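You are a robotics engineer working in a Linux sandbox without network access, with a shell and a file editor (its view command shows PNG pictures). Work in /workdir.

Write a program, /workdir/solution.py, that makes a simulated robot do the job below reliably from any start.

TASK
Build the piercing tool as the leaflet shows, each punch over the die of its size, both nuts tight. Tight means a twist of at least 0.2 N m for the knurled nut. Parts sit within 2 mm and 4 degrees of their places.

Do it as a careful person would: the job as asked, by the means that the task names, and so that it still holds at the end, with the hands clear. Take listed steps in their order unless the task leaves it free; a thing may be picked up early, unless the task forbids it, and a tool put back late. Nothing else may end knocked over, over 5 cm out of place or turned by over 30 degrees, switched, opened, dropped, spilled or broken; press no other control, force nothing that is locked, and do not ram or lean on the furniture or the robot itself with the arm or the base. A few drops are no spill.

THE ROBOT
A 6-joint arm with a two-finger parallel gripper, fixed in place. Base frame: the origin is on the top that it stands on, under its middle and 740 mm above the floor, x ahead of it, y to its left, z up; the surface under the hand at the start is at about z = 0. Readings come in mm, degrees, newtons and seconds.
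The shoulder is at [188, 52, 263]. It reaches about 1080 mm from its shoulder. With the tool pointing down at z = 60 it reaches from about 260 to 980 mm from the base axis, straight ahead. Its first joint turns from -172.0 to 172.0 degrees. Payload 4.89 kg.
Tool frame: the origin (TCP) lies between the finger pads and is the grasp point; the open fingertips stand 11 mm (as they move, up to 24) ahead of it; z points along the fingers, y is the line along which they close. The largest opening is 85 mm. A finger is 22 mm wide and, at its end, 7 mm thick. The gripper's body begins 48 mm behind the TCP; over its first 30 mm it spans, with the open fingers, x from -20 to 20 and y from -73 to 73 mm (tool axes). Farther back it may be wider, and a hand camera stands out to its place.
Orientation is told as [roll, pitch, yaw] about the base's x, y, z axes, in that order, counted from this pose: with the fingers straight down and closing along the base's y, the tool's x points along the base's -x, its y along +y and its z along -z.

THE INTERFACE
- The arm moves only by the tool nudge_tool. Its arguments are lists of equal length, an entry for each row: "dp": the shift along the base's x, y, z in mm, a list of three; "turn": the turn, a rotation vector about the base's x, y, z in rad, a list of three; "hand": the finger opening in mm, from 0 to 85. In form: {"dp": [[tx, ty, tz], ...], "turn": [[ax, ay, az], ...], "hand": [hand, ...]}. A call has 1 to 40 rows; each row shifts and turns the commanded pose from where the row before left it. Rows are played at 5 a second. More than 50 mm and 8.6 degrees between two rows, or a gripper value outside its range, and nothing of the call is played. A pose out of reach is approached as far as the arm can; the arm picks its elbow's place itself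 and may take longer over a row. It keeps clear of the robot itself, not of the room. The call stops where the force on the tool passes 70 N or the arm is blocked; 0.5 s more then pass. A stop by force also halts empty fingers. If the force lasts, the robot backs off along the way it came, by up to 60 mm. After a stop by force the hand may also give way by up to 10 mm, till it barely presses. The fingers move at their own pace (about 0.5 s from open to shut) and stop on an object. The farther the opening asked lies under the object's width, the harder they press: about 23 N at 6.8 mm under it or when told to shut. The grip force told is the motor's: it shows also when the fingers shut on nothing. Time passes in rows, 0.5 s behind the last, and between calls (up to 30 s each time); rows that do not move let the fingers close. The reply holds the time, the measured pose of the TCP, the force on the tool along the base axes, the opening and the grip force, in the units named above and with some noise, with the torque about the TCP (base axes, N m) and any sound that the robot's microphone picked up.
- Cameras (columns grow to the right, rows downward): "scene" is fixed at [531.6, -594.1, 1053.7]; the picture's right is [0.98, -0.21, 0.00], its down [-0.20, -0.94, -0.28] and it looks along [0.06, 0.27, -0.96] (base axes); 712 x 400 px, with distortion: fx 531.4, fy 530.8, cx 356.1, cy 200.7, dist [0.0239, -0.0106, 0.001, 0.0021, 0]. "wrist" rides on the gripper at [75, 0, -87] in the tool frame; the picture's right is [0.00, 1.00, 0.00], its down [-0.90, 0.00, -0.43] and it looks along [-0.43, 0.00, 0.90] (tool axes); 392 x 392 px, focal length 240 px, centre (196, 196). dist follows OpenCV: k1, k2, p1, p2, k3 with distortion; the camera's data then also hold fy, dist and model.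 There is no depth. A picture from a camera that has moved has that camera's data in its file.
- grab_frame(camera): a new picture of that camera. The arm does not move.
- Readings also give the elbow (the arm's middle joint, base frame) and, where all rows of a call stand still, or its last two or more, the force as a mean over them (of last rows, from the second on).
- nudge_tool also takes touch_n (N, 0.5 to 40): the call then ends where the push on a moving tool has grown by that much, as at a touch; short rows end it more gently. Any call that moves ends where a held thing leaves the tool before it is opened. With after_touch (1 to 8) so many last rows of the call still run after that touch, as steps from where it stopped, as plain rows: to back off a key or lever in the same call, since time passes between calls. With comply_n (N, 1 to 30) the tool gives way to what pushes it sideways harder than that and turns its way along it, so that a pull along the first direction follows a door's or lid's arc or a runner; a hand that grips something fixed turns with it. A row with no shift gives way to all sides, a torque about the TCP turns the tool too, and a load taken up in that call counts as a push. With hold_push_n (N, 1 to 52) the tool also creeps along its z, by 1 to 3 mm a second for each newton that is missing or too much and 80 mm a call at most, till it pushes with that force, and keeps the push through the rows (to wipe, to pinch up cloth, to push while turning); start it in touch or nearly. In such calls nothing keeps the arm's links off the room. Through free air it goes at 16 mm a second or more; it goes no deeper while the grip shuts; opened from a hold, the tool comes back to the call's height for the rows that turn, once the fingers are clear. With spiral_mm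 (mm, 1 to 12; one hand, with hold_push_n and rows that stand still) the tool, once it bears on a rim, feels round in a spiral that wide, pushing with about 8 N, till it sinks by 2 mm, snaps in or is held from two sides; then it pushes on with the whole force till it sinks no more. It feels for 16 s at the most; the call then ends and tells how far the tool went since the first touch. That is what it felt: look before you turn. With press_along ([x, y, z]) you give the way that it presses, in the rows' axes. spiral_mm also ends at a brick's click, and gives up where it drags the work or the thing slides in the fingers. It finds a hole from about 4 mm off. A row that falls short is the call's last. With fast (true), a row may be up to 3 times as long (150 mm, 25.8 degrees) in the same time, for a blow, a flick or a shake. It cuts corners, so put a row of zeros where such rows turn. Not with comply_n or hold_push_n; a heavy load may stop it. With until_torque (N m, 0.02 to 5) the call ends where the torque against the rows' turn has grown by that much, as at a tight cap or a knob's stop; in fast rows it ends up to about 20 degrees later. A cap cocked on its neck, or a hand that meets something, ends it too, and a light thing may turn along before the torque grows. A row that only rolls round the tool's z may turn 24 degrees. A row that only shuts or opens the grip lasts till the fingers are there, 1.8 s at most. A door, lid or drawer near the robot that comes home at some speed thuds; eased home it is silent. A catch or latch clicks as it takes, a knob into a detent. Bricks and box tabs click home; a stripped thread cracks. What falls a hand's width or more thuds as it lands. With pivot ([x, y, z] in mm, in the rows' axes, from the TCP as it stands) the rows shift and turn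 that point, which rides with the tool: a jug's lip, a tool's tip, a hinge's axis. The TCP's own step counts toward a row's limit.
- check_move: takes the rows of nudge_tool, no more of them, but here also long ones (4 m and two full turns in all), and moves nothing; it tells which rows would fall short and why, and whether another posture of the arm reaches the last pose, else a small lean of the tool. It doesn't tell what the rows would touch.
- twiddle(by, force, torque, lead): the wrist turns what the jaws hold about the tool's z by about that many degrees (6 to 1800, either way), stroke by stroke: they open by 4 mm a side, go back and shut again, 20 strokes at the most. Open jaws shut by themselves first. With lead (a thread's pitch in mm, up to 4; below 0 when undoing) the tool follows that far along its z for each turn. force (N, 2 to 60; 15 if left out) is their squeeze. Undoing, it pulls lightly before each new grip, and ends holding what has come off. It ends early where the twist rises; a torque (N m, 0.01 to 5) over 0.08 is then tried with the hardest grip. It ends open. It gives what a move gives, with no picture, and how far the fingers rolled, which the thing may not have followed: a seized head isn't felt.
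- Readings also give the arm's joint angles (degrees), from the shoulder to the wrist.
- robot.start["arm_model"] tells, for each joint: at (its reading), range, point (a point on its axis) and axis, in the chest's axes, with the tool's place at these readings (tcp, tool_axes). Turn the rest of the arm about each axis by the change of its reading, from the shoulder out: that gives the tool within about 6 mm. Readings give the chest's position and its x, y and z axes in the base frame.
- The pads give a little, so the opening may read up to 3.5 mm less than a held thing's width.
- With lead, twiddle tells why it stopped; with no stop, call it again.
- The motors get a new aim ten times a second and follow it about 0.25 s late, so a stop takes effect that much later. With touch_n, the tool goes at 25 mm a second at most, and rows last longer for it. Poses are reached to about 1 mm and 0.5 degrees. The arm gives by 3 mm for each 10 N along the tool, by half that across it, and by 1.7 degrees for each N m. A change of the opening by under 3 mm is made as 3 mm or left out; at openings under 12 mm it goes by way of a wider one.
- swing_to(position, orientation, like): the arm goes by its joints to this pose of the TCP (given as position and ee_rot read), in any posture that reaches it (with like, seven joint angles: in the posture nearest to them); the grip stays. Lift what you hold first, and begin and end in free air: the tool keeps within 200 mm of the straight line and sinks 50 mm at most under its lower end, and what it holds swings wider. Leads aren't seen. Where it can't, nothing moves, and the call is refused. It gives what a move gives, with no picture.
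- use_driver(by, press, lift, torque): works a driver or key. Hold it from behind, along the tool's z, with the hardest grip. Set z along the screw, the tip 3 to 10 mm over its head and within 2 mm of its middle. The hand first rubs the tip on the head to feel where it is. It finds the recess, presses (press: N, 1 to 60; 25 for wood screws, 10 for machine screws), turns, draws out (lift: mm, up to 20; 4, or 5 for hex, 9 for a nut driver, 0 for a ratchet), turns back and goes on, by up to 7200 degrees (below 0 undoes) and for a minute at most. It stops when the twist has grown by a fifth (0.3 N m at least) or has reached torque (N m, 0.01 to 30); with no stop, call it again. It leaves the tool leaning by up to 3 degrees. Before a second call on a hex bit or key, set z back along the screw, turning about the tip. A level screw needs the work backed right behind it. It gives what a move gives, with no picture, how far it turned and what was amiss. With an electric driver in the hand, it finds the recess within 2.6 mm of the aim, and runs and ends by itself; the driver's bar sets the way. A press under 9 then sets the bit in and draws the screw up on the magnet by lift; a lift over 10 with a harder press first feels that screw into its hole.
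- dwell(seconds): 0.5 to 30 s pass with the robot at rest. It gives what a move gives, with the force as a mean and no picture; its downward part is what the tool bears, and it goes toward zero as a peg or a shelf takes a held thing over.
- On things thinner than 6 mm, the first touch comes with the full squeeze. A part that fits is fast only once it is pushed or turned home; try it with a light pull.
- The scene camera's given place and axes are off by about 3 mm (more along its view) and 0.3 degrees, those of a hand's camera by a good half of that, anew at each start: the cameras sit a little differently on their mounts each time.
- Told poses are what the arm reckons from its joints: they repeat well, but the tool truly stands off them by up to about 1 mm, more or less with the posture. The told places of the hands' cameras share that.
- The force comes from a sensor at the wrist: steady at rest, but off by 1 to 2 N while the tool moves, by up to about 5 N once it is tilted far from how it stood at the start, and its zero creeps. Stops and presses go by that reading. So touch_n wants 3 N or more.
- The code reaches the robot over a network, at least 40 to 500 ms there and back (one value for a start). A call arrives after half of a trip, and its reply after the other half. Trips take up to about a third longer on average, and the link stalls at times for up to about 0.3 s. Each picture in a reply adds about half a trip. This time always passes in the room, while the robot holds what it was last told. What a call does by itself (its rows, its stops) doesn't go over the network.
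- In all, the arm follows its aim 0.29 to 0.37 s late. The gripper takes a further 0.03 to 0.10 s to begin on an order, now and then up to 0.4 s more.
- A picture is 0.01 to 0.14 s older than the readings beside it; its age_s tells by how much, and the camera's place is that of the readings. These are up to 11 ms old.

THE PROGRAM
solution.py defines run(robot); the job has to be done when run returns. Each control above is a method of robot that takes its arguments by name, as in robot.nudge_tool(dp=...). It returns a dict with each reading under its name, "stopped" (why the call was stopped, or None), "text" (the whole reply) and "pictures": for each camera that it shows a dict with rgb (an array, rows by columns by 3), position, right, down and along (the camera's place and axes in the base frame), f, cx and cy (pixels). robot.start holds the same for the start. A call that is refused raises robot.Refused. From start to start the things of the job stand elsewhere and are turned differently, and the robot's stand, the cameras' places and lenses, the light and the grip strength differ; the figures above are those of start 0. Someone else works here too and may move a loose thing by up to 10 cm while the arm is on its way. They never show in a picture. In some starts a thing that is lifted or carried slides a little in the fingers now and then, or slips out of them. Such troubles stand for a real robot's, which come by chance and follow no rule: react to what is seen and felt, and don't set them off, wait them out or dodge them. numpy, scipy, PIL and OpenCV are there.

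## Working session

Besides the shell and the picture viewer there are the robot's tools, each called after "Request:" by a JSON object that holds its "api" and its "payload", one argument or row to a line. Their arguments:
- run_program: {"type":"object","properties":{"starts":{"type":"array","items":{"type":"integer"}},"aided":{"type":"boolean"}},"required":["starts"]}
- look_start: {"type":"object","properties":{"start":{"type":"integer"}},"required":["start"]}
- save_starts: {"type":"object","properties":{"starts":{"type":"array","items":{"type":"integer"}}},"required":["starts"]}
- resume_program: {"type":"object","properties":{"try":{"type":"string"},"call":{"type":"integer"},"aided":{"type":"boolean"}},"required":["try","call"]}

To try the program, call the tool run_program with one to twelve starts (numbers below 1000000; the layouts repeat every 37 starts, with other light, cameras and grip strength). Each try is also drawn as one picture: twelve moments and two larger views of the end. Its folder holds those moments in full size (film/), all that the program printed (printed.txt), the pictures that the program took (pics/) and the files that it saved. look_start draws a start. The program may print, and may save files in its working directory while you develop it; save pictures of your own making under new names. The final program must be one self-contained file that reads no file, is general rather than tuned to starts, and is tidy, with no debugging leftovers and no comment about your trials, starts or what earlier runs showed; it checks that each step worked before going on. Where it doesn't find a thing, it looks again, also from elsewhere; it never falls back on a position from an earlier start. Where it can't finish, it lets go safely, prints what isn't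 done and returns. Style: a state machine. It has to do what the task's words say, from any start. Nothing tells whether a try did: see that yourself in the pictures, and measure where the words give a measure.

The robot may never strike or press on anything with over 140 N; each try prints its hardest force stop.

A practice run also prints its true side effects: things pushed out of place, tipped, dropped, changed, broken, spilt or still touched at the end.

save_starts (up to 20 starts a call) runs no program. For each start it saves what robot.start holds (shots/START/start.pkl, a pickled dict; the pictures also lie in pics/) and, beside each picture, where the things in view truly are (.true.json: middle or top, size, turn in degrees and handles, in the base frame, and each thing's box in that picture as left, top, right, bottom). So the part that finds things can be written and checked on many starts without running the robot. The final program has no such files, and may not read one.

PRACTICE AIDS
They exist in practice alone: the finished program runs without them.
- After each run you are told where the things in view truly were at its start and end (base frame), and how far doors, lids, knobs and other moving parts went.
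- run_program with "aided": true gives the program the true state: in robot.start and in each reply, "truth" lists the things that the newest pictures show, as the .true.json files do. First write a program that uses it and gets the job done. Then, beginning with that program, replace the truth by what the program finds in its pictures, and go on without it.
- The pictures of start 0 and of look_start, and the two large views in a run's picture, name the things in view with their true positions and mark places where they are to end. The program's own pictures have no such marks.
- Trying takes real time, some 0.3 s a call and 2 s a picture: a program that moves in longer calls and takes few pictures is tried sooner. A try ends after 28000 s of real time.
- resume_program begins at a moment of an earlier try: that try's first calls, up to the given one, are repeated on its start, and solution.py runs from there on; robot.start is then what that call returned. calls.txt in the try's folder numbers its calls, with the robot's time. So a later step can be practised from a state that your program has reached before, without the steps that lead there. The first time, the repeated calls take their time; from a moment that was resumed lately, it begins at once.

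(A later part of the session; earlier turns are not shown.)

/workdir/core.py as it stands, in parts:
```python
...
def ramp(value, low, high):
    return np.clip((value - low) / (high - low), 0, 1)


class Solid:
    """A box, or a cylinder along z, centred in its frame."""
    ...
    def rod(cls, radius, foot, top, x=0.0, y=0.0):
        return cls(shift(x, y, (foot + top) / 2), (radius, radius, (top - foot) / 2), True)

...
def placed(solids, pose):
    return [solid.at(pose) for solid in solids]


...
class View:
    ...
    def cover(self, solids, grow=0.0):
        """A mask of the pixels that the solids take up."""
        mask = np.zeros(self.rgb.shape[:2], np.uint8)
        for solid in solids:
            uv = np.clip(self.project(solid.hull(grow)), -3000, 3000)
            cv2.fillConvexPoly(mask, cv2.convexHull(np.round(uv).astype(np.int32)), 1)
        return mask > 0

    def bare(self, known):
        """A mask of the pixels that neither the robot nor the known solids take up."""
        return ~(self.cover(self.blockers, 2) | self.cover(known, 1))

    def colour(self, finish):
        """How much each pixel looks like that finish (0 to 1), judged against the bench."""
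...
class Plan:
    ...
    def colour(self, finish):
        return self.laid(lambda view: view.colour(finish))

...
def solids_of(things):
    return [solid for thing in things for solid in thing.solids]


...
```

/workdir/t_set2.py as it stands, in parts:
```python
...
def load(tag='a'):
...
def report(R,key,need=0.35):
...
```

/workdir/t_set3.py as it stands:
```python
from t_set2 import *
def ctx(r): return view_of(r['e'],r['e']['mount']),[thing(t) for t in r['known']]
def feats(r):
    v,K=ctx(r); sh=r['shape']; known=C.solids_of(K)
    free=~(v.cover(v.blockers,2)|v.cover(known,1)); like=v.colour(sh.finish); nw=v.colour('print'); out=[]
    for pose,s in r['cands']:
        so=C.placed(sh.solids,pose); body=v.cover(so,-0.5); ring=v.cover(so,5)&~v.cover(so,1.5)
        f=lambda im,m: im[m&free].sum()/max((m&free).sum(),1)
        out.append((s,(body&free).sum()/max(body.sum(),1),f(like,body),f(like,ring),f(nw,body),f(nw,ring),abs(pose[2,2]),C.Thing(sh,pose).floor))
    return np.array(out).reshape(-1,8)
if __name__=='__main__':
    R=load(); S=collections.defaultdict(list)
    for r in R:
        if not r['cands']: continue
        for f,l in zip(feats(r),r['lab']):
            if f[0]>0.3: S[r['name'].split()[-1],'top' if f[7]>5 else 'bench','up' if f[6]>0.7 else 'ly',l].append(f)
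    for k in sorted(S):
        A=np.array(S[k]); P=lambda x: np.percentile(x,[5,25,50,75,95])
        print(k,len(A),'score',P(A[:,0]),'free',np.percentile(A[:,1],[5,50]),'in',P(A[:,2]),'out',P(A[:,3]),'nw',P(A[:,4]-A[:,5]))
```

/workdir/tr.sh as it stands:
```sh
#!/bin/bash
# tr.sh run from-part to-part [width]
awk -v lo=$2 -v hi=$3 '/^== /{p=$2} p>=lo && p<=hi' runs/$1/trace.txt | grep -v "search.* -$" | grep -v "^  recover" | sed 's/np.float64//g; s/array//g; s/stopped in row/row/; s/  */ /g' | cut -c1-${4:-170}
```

```bash
cd /workdir && cat > t_set4.py <<'EOF'
from t_set3 import *
def feats2(r):
    v,K=ctx(r); sh=r['shape']; free=v.bare(C.solids_of(K)); like=v.colour(sh.finish); out=[]
    faces=[C.Solid.rod(radius, z, z) for radius, *ends in sh.sections for z in ends]
    for pose,s in r['cands']:
        so=C.placed(sh.solids,pose); body=v.cover(so,-0.5)&~v.cover(C.placed(faces,pose)); ring=v.cover(so,5)&~v.cover(so,1.5)
        f=lambda im,m: im[m&free].sum()/max((m&free).sum(),1)
        out.append((s,(body&free).sum()/max(body.sum(),1),f(like,body),f(like,ring)))
    return np.array(out).reshape(-1,4)
R=[]
for tag in 'ab':
  for r in load(tag):
    if r['shape'].finish!='steel': continue
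    r['F']=feats2(r) if r['cands'] else np.zeros((0,4)); r['base']=[s for _,s in r['cands']]; r['up']=np.array([p[2,2] for p,_ in r['cands']]); del r['e']; R.append(r)
pickle.dump([{k:v for k,v in r.items() if k!='shape'} for r in R],open('tmp/setF.pkl','wb'))
report(R,'base',0.35)
for g,o,lo,hi in ((0.2,-0.06,0.55,0.9),(0.2,-0.06,0.65,0.95),(0.2,-0.08,0.55,0.9)):
    print(g,o,lo,hi)
    for r in R:
        F=r['F']; up=r['up'] if r['shape'].neck else np.abs(r['up'])
        r['new']=np.where(up<0.9,F[:,0]+o+g*F[:,1]*C.ramp(F[:,2]-3*F[:,3],lo,hi),F[:,0])
    for n in (0.35,0.42): report(R,'new',n)
EOF
timeout 500 ./py t_set4.py
```

```text
base 0.35 bush {'ghost': 22, 'hit': 141, 'low': 5, 'near': 37, 'none': 50}
base 0.35 pillar {'ghost': 10, 'hit': 54, 'low': 1, 'near': 42, 'none': 39}
base 0.35 punch {'ghost': 19, 'hit': 138, 'low': 14, 'near': 19, 'none': 13}
0.2 -0.06 0.55 0.9
new 0.35 bush {'ghost': 14, 'hit': 145, 'low': 1, 'near': 33, 'none': 50}
new 0.35 pillar {'ghost': 3, 'hit': 55, 'near': 43, 'none': 39}
new 0.35 punch {'ghost': 3, 'hit': 149, 'low': 3, 'near': 19, 'none': 13}
new 0.42 bush {'ghost': 5, 'hit': 137, 'low': 9, 'near': 24, 'none': 50}
new 0.42 pillar {'hit': 52, 'low': 3, 'near': 41, 'none': 39}
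new 0.42 punch {'hit': 146, 'low': 6, 'near': 8, 'none': 13}
0.2 -0.06 0.65 0.95
new 0.35 bush {'ghost': 13, 'hit': 143, 'low': 3, 'near': 33, 'none': 50}
new 0.35 pillar {'ghost': 3, 'hit': 55, 'near': 42, 'none': 39}
new 0.35 punch {'ghost': 2, 'hit': 147, 'low': 5, 'near': 16, 'none': 13}
new 0.42 bush {'ghost': 4, 'hit': 134, 'low': 12, 'near': 24, 'none': 50}
new 0.42 pillar {'hit': 52, 'low': 3, 'near': 41, 'none': 39}
new 0.42 punch {'hit': 144, 'low': 8, 'near': 7, 'none': 13}
0.2 -0.08 0.55 0.9
new 0.35 bush {'ghost': 12, 'hit': 144, 'low': 2, 'near': 32, 'none': 50}
new 0.35 pillar {'ghost': 2, 'hit': 53, 'low': 2, 'near': 42, 'none': 39}
new 0.35 punch {'hit': 149, 'low': 3, 'near': 16, 'none': 13}
new 0.42 bush {'ghost': 5, 'hit': 135, 'low': 11, 'near': 24, 'none': 50}
new 0.42 pillar {'hit': 51, 'low': 4, 'near': 41, 'none': 39}
new 0.42 punch {'hit': 143, 'low': 9, 'near': 8, 'none': 13}
```

```bash
cd /workdir && ./tr.sh 048_start148 11 12 190 | grep -v 'check would' | head -70
```

```text
== 11 small punch #300 t=415.9
 sight #302-303 [ 885.5 -239.4 4.1] 0.66 err [ 0.5 0.6 -0.4] tilt 0.0/0 lean 0 cost 1.8
 #308 nudge [] pos [566.8, -329.3, 215.8] F [0.5, -0.4, 0.3] o 15.8 g 0.0 | ['heard: thud']
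 DROP small punch row 10/15 at [ 16.1 0.3 172.8]
 !! aim #306-309 t=430.3: the held thing left the tool (test) 
 search #313-316 [(([ 649.8, -323.7, 48.6]), (0.73), 'err [ 5.8 1.3 -13.4] tilt 0.0/1')]
 !! sight #318-319 t=441.8: the small punch is not as it was 
 !! sight #323-324 t=447.2: the small punch is not as it was 
 !! sight #328-329 t=454.3: the small punch is not as it was 
 search #331-334 [(([ 644.2, -324.5, 67.6]), (0.66), 'err [0.2 0.5 5.6] tilt 0.0/1')]
 !! sight #336-337 t=464.4: the small punch is not as it was 
 !! sight #341-342 t=471.0: the small punch is not as it was 
 !! sight #346-347 t=476.4: the small punch is not as it was 
 search #349-352 [(([ 642.4, -321.4, 67.6]), (0.62), 'err [-1.6 3.6 5.6] tilt 0.0/1')]
 !! sight #354-355 t=486.3: the small punch is not as it was 
 !! sight #359-360 t=493.9: the small punch is not as it was 
 !! sight #364-365 t=499.4: the small punch is not as it was 
 search #376-379 [(([ 326.4, -216.2, 4.9]), (0.41), 'err [-317.6 108.8 -57.1] tilt 86.0/1')]
 !! sight #381-382 t=526.3: the small punch is not as it was 
 SKIP small punch
== 12 medium punch #383 t=528.0
 sight #385-386 [ 647.5 -328.8 0. ] 0.76 err [-12.5 169.2 -0.5] tilt 0.0/0 lean 10 cost 11.0
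 !! pick #386-389 t=540.1: the fingers missed the medium punch 
 !! sight #393-394 t=548.4: the medium punch is not as it was 
 sight #398-399 [ 647.5 -328.8 0. ] 0.76 err [-12.5 169.2 -0.5] tilt 0.0/0 lean 10 cost 10.8
 !! pick #399-402 t=563.2: the fingers missed the medium punch 
 sight #406-407 [ 647.5 -328.8 0. ] 0.76 err [-12.5 169.2 -0.5] tilt 0.0/0 lean 10 cost 10.7
 !! pick #407-410 t=576.0: the fingers missed the medium punch 
 sight #414-415 [ 647.5 -328.8 0. ] 0.76 err [-12.5 169.2 -0.5] tilt 0.0/0 lean 10 cost 10.7
 !! pick #415-418 t=588.6: the fingers missed the medium punch 
 sight #422-423 [ 647.5 -328.8 0. ] 0.76 err [-12.5 169.2 -0.5] tilt 0.0/0 lean 10 cost 10.7
 !! pick #423-426 t=601.6: the fingers missed the medium punch 
 sight #430-431 [ 647.5 -328.8 0. ] 0.76 err [-12.5 169.2 -0.5] tilt 0.0/0 lean 10 cost 10.7
 !! pick #431-434 t=614.6: the fingers missed the medium punch 
 sight #438-439 [ 647.5 -328.8 0. ] 0.76 err [-12.5 169.2 -0.5] tilt 0.0/0 lean 10 cost 10.7
 !! pick #439-442 t=628.0: the fingers missed the medium punch 
 !! sight #446-447 t=635.5: the medium punch is not as it was 
 sight #451-452 [ 660. -497.8 0. ] 0.66 err [ 0. 0.2 -0.5] tilt 0.0/0 lean 0 cost 1.7
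 aim #455-458 held 0.57 d [ 0.1 -0. -0.3] 0.2 err [ 0.2 0.2 -0.5] tilt 0.5/1 | [plate 0.69 [ 548.7 -329.3 70.9]]
 #461 nudge [7] pos [547.2, -329.3, 105.4] F [0.5, -0.4, 2.0] o 14.8 g 23.8 | row 24: touch 
 insert #458-461 short -0.0
 check #464-465 [punch 0.80 [ 546.8 -329.6 35.8]] [plate 0.83 [ 548.8 -329.5 70.9]] err [-0.2 0.4 -0.7] tilt 0.0/1
```

```bash
cd /workdir && ls && cat build.sh && wc -l src/*.py && ls runs 2>/dev/null | tail -5
```

```text
base_dev.py
build.sh
core.py
dev.py
ed.py
mkres.py
pics
py
runs
shots
solution.py
src
start0
t_bars.py
t_cal.py
t_checks.py
t_dbg.py
t_drag.py
t_drops.py
t_fill.py
t_fix.py
t_flip.py
t_flip2.py
t_flip3.py
t_flip4.py
t_g.py
t_held.py
t_ih.py
t_ih2.py
t_inhand.py
t_ins.py
t_l3.py
t_l4.py
t_l5.py
t_leaf.py
t_leaf2.py
t_lf.py
t_lf2.py
t_lf3.py
t_lf4.py
t_lf5.py
t_lf6.py
t_lf7.py
t_lf8.py
t_lf9.py
t_look.py
t_ly.py
t_ly2.py
t_ly3.py
t_ly4.py
t_ly5.py
t_lying.py
t_lying2.py
t_miss.py
t_n103.py
t_nut.py
t_nut2.py
t_nuts.py
t_pecks.py
t_plan.py
t_pp.py
t_pp2.py
t_r.py
t_reg.py
t_reg2.py
t_set.py
t_set2.py
t_set3.py
t_set4.py
t_show.py
t_slides.py
t_slips.py
t_st.py
t_stray.py
t_sweep.py
t_tight.py
t_tune.py
t_why.py
tmp
tr.sh
#!/bin/bash
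cd /workdir
cat src/[a-y]_*.py > core.py
cp core.py solution.py
for h in "$@"; do cat src/zz_$h.py >> solution.py; done
   347 src/a_head.py
   336 src/b_vision.py
   285 src/c_bench.py
   304 src/d_arm.py
   197 src/e_grips.py
   519 src/f_job.py
    77 src/zz_dev.py
    35 src/zz_drop.py
    25 src/zz_far.py
    84 src/zz_mech.py
    29 src/zz_probe.py
     7 src/zz_quick.py
    34 src/zz_resume.py
    56 src/zz_survey.py
  2335 total
048_start156
048_start157
048_start158
048_start159
048_start160
```

```bash
cd /workdir && ./build.sh && cp solution.py tmp/v049_clean.py && wc solution.py && sed -n 1,420p solution.py
```

```text
 1988 12362 96668 solution.py
"""Build the piercing tool as its leaflet shows.

The program is a state machine (class Job).  It surveys the bench, calibrates
the hand camera on the bolster and then, for each part in the leaflet's order,
finds it, picks it up, seats it and checks it with a picture.

Lengths are in mm and forces in N.  Poses are 4 x 4 matrices in the base frame.
The frame of a part lies in the middle of its underside, with z up.
"""
import copy
import re
from dataclasses import dataclass
from functools import lru_cache

import cv2
import numpy as np
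from scipy.spatial.transform import Rotation

UP = np.array([0.0, 0.0, 1.0])
ALL_ROUND = tuple(range(0, 360, 15))


# ---------------------------------------------------------------- geometry

def unit(v):
    v = np.asarray(v, float)
    return v / np.maximum(np.linalg.norm(v, axis=-1, keepdims=True), 1e-12)


def frame(axes=np.eye(3), origin=(0, 0, 0)):
    pose = np.eye(4)
    pose[:3, :3], pose[:3, 3] = axes, origin
    return pose


def shift(x=0.0, y=0.0, z=0.0):
    return frame(origin=(x, y, z))


def turn(axis, degrees):
    return frame(Rotation.from_euler(axis, degrees, degrees=True).as_matrix())


def twist(motion):
    """The pose for a shift (first three numbers) and a rotation vector."""
    return frame(cv2.Rodrigues(np.array(motion[3:], float))[0], motion[:3])


def inverse(pose):
    return frame(pose[:3, :3].T, -pose[:3, :3].T @ pose[:3, 3])


def apply(pose, points):
    return np.asarray(points, float) @ pose[:3, :3].T + pose[:3, 3]


def moved(pose, offset):
    return frame(pose[:3, :3], pose[:3, 3] + offset)


def spun(pose, spins):
    return np.array([pose @ turn("z", spin) for spin in spins])


def angle(a, b):
    """Degrees between two directions."""
    return float(np.degrees(np.arccos(np.clip(unit(a) @ unit(b), -1, 1))))


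def apart(a, b):
    return float(np.linalg.norm(a[:3, 3] - b[:3, 3]))


def swing(a, b):
    """The shortest rotation that takes direction a to direction b."""
    return twist(np.r_[0, 0, 0, unit(np.cross(a, b)) * np.radians(angle(a, b))])


def ramp(value, low, high):
    return np.clip((value - low) / (high - low), 0, 1)


class Solid:
    """A box, or a cylinder along z, centred in its frame."""

    def __init__(self, pose, half, round_=False):
        self.pose, self.half, self.round = pose, np.array(half, float), round_
        self.ball = np.append(pose[:3, 3], np.sqrt(self.half @ self.half))

    @classmethod
    def box(cls, x, y, z):
        low, high = np.sort(np.array([x, y, z], float)).T
        return cls(frame(origin=(low + high) / 2), (high - low) / 2)

    @classmethod
    def rod(cls, radius, foot, top, x=0.0, y=0.0):
        return cls(shift(x, y, (foot + top) / 2), (radius, radius, (top - foot) / 2), True)

    def at(self, pose):
        return Solid(pose @ self.pose, self.half, self.round)

    def hull(self, grow=0.0):
        """Points whose convex hull is the solid."""
        a = np.radians(np.arange(0, 360, 30))
        rim = np.c_[np.cos(a), np.sin(a)] if self.round else [(1, 1), (1, -1), (-1, 1), (-1, -1)]
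        points = np.array([(x, y, z) for x, y in rim for z in (-1, 1)])
        return apply(self.pose, points * (self.half + grow))

    def distance(self, points):
        q = np.abs((points - self.pose[:3, 3]) @ self.pose[:3, :3])
        if self.round:
            q = np.stack([np.hypot(q[..., 0], q[..., 1]), q[..., 2]], -1) - self.half[1:]
        else:
            q = q - self.half
        return np.linalg.norm(np.maximum(q, 0), axis=-1) + np.minimum(q.max(-1), 0)

    def hides(self, points, eye, grow=0.0):
        """Which of the points lie behind the solid, seen from the eye."""
        half = self.half + grow
        start, ray = (eye - self.pose[:3, 3]) @ self.pose[:3, :3], (points - eye) @ self.pose[:3, :3]
        ray[np.abs(ray) < 1e-9] = 1e-9
        a, b = (-half - start) / ray, (half - start) / ray
        enter = np.maximum(np.minimum(a, b).max(1), 0)
        leave = np.minimum(np.maximum(a, b).min(1), 1)
        hit = enter < leave
        if self.round:
            nearest = -(ray[:, :2] @ start[:2]) / (ray[:, :2] ** 2).sum(1)
            t = np.minimum(np.maximum(nearest, enter), leave)
            hit &= np.linalg.norm(start[:2] + t[:, None] * ray[:, :2], axis=1) < half[0]
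        return hit


def placed(solids, pose):
    return [solid.at(pose) for solid in solids]


@lru_cache(None)
def circle(radius, z, x=0.0, spacing=1.5):
    """Points and tangents of a level circle."""
    a = np.linspace(0, 2 * np.pi, max(14, int(2 * np.pi * radius / spacing)), endpoint=False)
    return (np.c_[x + radius * np.cos(a), radius * np.sin(a), np.full(len(a), z)],
            np.c_[-np.sin(a), np.cos(a), np.zeros(len(a))])


def line(a, b, spacing=3.0):
    """Points and tangents of a straight edge, short of its corners."""
    a, b = np.array(a, float), np.array(b, float)
    count = max(2, int(np.linalg.norm(b - a) / spacing))
    t = (np.arange(count) + 1) / (count + 1)
    return a + t[:, None] * (b - a), np.tile(unit(b - a), (count, 1))


def flanks(radius, foot, top, eye, x=0.0):
    """The two outlines of an upright cylinder, seen from the eye."""
    spread = np.arccos(min(radius / max(np.hypot(eye[0] - x, eye[1]), 1e-6), 1))
    sides = np.arctan2(eye[1], eye[0] - x) + np.array([spread, -spread])
    spots = np.c_[x + radius * np.cos(sides), radius * np.sin(sides)]
    spacing = 2.0 / max(np.hypot(eye[0] - x, eye[1]) / np.linalg.norm(eye), 0.05)
    return [line((*spot, foot), (*spot, top), spacing) for spot in spots]


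@lru_cache(None)
def rectangle(x, y, z):
    corners = [(x[0], y[0], z), (x[1], y[0], z), (x[1], y[1], z), (x[0], y[1], z)]
    return tuple(line(a, b) for a, b in zip(corners, corners[1:] + corners[:1]))


# ---------------------------------------------------------------- the parts

class Turned:
    """A round part: a stack of (radius, foot, top) sections, perhaps bored.

    The fingers take it by its last section.  Its holds are the heights down to
    which they may reach, best first.  Its twins are the turns that leave it
    unchanged, its falls the poses in which it comes to lie (or to lean, tipped
    by so many degrees), its rests those in which it can be set down.  Its
    footprint and margin are those of it lying.
    """

    def __init__(self, name, finish, sections, holds, bore=0.0, chamfer=0.0, tipped=None):
        self.name, self.finish, self.sections, self.holds = name, finish, sections, holds
        self.bore, self.chamfer = bore, chamfer
        self.radius, self.neck, self.height = sections[-1]
        self.width = 2 * self.radius
        self.solids = [Solid.rod(*section) for section in sections]
        self.opaque = [Solid.rod(r, foot + chamfer, top - chamfer) for r, foot, top in sections]
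        self.flipped = shift(z=self.height) @ turn("y", 180)
        self.twins = np.vstack([spun(way, ALL_ROUND) for way in (np.eye(4), self.flipped)[:1 if self.neck else 2]])
        half, stem = self.height / 2, self.radius - sections[0][0]
        droop = np.degrees(np.arctan2(stem, self.neck)) if self.neck > half else 0.0
        self.lying = shift(self.neck - half, 0, self.radius) @ turn("y", 90 - droop) @ shift(z=-self.neck)
        self.falls = [self.lying]
        self.rests = [np.eye(4), *spun(self.lying, (0, 180))]
        if tipped:
            edge = shift(sections[0][0])
            self.falls.append(shift(-4) @ turn("y", tipped) @ inverse(edge))
        self.footprint = [(foot - half, top - half, -r, r) for r, foot, top in sections]
        self.margin = [(-half - 7, half + 7, -self.radius - 7, self.radius + 7)]

    def edges(self, eye):
        curves = [circle(self.radius - self.chamfer, self.height)] if self.chamfer else []
        for radius, foot, top in self.sections:
            curves += flanks(radius, foot + self.chamfer, top - self.chamfer, eye)
            curves += [circle(radius, foot + self.chamfer), circle(radius, top - self.chamfer)]
        if self.bore:
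            curves += [circle(self.bore, 0), circle(self.bore, self.height)]
        return curves

    def crown(self, up):
        """Curves on the surface that faces up, where the finish shows best."""
        if abs(up[2]) > 0.7:
            radius, z = (self.radius, self.height) if up[2] > 0 else (self.sections[0][0], 0.0)
            return [circle((radius + self.bore) / 2 if self.bore else radius / 4, z)]
        ways = [apply(turn("z", spin), unit(up * (1, 1, 0))) for spin in range(-40, 41, 20)]
        return [line(radius * way + foot * UP, radius * way + top * UP, 2.0)
                for radius, foot, top in self.sections for way in ways]


class Coil(Turned):
    """A spring of round wire: its outlines lie short of its ends by the chamfer, and from the side it is ribbed."""

    def edges(self, eye):
        ends = self.chamfer, self.height - self.chamfer
        curves = flanks(self.radius, *ends, eye) + [circle(r, z) for r in (self.radius, self.bore) for z in ends]
        for z in np.arange(6.0, self.height - 5, 2.0):
            points, tangents = circle(self.radius, z)
            facing = (unit(eye - points) * np.cross(tangents, UP)).sum(1) > 0.7
            curves.append((points[facing], tangents[facing]))
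        return curves


class Plate:
    """A flat part with (x, diameter) holes and studs along its middle line.

    Seen from above it fills its footprint and leaves its margin bare.
    """

    holds, rests, bevel = (2.0, 4.0, 5.5), [np.eye(4)], 0.2

    def __init__(self, name, finish, size, holes=(), studs=(), flange=0.0):
        self.name, self.finish, self.holes, self.studs = name, finish, holes, studs
        self.length, self.width, self.height = size
        self.twins = spun(np.eye(4), (0, 180) if all((-x, d) in holes for x, d in holes) else (0,))
        x, y = self.length / 2, self.width / 2
        self.footprint, self.margin = [(-x, x, -y, y)], [(-x - 12, x + 12, -y - 12, y + 12)]
        self.solids = [Solid.box((-x, x), (-y, y), (0, self.height))]
        self.solids += [Solid.rod(STUD_RADIUS, self.height, STUD_TOP, at) for at in studs]
        self.solids += [Solid.box((-x - flange, x + flange), (-y, y), (0, 5))] if flange else []
        self.opaque = self.solids

    def edges(self, eye):
        x, y = self.length / 2 - self.bevel, self.width / 2 - self.bevel
        curves = list(rectangle((-x, x), (-y, y), self.height))
        curves += [circle(d / 2, self.height, at, 2.0) for at, d in self.holes]
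        for at in self.studs:
            curves += flanks(STUD_RADIUS, self.height, STUD_TOP, eye, at)
        return curves

    def crown(self, up):
        x, y = self.length / 2 - 4, self.width / 2 - 4
        return rectangle((-x, x), (-y, y), self.height)


class Rails:
    """The two bars on which plates are laid out."""

    name, finish, height = "rails", "cream", 10.0
    footprint = [(-145, 145, y - 6, y + 6) for y in (-54, 54)]
    margin = [(-160, 160, y - 18, y + 18) for y in (-54, 54)]
    solids = opaque = [Solid.box(bar[:2], bar[2:], (0, 10)) for bar in footprint]

    def edges(self, eye):
        return [edge for bar in self.footprint for edge in rectangle(bar[:2], bar[2:], self.height)]


class Leaflet:
    """The leaning board; its frame lies in the middle of its lower edge."""

    name, finish, height = "leaflet", "print", 2.0
    board = shift(z=4) @ turn("x", 60.8)
    footprint = [(-210, 210, 0, 40)]
    margin = [(-250, 250, -20, 0), (-250, -215, 0, 30), (215, 250, 0, 30)]
    solids = opaque = [Solid.box((-210, 210), (0, 297), (-4, 0)).at(board),
                       Solid.box((-210, 210), (3, 193), (0, 2))]

    def edges(self, eye):
        return [(apply(self.board, points), tangents @ self.board[:3, :3].T)
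                for points, tangents in rectangle((-210, 210), (0, 297), 0)]


STUD_RADIUS, STUD_TOP = 3.0, 38.0
THREAD_PITCH = 1.0
PILLAR_X = (-72.0, 72.0)
STUD_X = (-46.0, 46.0)
STATION_X = (-23.8, -1.9, 24.1)
SIZES = {"small": 6.0, "medium": 9.0, "large": 12.0}


def tool_holes(pillar, over):
    """Two pillar holes and three stations, each so much wider than its punch."""
    return ([(x, pillar) for x in PILLAR_X]
            + [(x, size + over) for x, size in zip(STATION_X, SIZES.values())])


LEAFLET, RAILS = Leaflet(), Rails()
HOLDER = Plate("holder", "cream", (210, 36, 26), [(-90, 18), (-45, 18), (0, 14), (45, 8), (90, 11)], flange=13.0)
HOLDER_FLOOR = 4.0
BOLSTER = Plate("bolster", "green", (210, 90, 22), tool_holes(17.0, 9.0))
DIE_PLATE = Plate("die plate", "steel", (180, 46, 9), tool_holes(17.2, 9.4))
STRIPPER = Plate("stripper plate", "yellow", (180, 46, 10), tool_holes(17.2, 1.2))
PUNCH_PLATE = Plate("punch plate", "black", (180, 46, 8), tool_holes(17.2, 1.0), STUD_X)
BACKING = Plate("backing plate", "blue", (122, 40, 10), [(x, 7.4) for x in STUD_X])
PILLAR = Turned("guide pillar", "steel", [(8, 0, 87)], (60, 36), chamfer=2.0)
SPRING = Coil("die spring", "yellow", [(13.3, 0, 30)], (6, 2), bore=8.7, chamfer=3.0)
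NUT = Turned("knurled nut", "yellow", [(7, 0, 7.5), (12.35, 7.5, 18)], (7, 2), bore=3.8, chamfer=0.15, tipped=49.0)
BUSHES = [Turned(f"{name} die bush", "steel", [(size / 2 + 4, 0, 17)], (9.5, 1.5), size / 2 + 0.2, 0.85)
          for name, size in SIZES.items()]
PUNCHES = [Turned(f"{name} punch", "steel", [(size / 2, 0, 43), (size / 2 + 3, 43, 53)], (44.8, 42, 33.5), chamfer=0.5)
           for name, size in SIZES.items()]
UNKNOWN = Turned("unknown thing", "steel", [(30, 0, 20)], ())
PLATES = [BACKING, STRIPPER, PUNCH_PLATE, DIE_PLATE]
TURNED = [PILLAR, SPRING, NUT, *BUSHES, *PUNCHES]


@dataclass
class Seat:
    """A part's place over the bolster: its foot enters at the mouth and ends at z."""

    shape: object
    x: float
    z: float
    mouth: float
    host: object = BOLSTER


PLATE_Z = 70.7
SEATS = [
    *(Seat(PILLAR, x, 4, 22) for x in PILLAR_X),
    *(Seat(bush, x, 14, 22) for bush, x in zip(BUSHES, STATION_X)),
    Seat(DIE_PLATE, 0, 22, 91),
    Seat(STRIPPER, 0, 31, 91),
    *(Seat(SPRING, x, 41, 91) for x in PILLAR_X),
    Seat(PUNCH_PLATE, 0, PLATE_Z, 91),
    *(Seat(punch, x, 35.7, 78.7, PUNCH_PLATE) for punch, x in zip(PUNCHES, STATION_X)),
    Seat(BACKING, 0, 88.7, 109, PUNCH_PLATE),
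    *(Seat(NUT, x, 104.8, 109, PUNCH_PLATE) for x in STUD_X),
]


# ---------------------------------------------------------------- pictures

DARK_FLANK = 0.8    # a steel rod that lies on the bench looks so much thinner on either side


class View:
    """A picture with its camera, ready for colour and edge measurements."""

    def __init__(self, picture, blockers=(), mount=np.eye(4)):
        axes = np.array([picture["right"], picture["down"], picture["along"]], float).T
        self.told = frame(Rotation.from_matrix(axes).as_matrix(), picture["position"])
        self.camera = self.told @ mount
        self.focal = np.array([picture["f"], picture.get("fy", picture["f"])], float)
        self.centre = np.array([picture["cx"], picture["cy"]], float) - 0.5
        self.dist = np.array(picture.get("dist", np.zeros(5)), float)
        self.blockers = list(blockers)
        self.rgb = np.asarray(picture["rgb"], np.float32)[..., :3]
        self.size = np.array(self.rgb.shape[1::-1])
        red, green, blue = cv2.split(cv2.GaussianBlur(self.rgb, (0, 0), 0.7))
        level = (red + green + blue) / 3
        channels = np.dstack([level, 0.8 * (red - blue), green - (red + blue) / 2])
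        self.gx = cv2.Scharr(channels, cv2.CV_32F, 1, 0) / 32
        self.gy = cv2.Scharr(channels, cv2.CV_32F, 0, 1) / 32
        self.faint = 1.5 + 1.2 * float(np.median(np.linalg.norm(self.gx, axis=2)))
        red, green, blue = np.log(red + 8), np.log(green + 8), np.log(blue + 8)
        tone = np.dstack([(red + green + blue) / 3, red - blue, green - (red + blue) / 2])
        wood = (np.abs(tone[..., 1] - 0.52) < 0.26) & (np.abs(tone[..., 2] - 0.03) < 0.07)
        self.tone = tone - (np.median(tone[wood], 0) if wood.any() else np.zeros(3, np.float32))

    @property
    def eye(self):
        return self.camera[:3, 3]

    def project(self, points):
        q = (np.asarray(points, float) - self.eye) @ self.camera[:3, :3]
        xy = q[..., :2] / np.maximum(q[..., 2:], 1.0)
        if self.dist.any():
            k1, k2, p1, p2, k3 = self.dist[:5]
            x, y = np.moveaxis(np.clip(xy, -1.3, 1.3), -1, 0)
            r2 = x * x + y * y
            gain = 1 + r2 * (k1 + r2 * (k2 + r2 * k3))
            xy = np.stack([x * gain + 2 * p1 * x * y + p2 * (r2 + 2 * x * x),
                           y * gain + p1 * (r2 + 2 * y * y) + 2 * p2 * x * y], -1)
        return xy * self.focal + self.centre

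    def scale(self, point):
        """Pixels for each mm at that point."""
        return self.focal[0] / np.linalg.norm(point - self.eye)

    def along_sight(self, point, z):
        """The point at height z that shows in the same place as the given one."""
        return self.eye + (point - self.eye) * (z - self.eye[2]) / (point[2] - self.eye[2])

    def sees(self, points, others=()):
        uv = self.project(points)
        seen = ((uv > 3) & (uv < self.size - 4)).all(1)
        solids = [*self.blockers, *others]
        if solids and seen.any():
            middle = points[seen].mean(0)
            extent = np.linalg.norm(points[seen] - middle, axis=1).max()
            balls, ray = np.array([solid.ball for solid in solids]), middle - self.eye
            t = np.clip((balls[:, :3] - self.eye) @ ray / (ray @ ray), 0, 1)
            miss = np.linalg.norm(self.eye + t[:, None] * ray - balls[:, :3], axis=1) - balls[:, 3]
            for k in np.flatnonzero(miss < extent + 2):
                seen &= ~solids[k].hides(points, self.eye, 0.7)
        return seen

    def cover(self, solids, grow=0.0):
        """A mask of the pixels that the solids take up."""
        mask = np.zeros(self.rgb.shape[:2], np.uint8)
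        for solid in solids:
```

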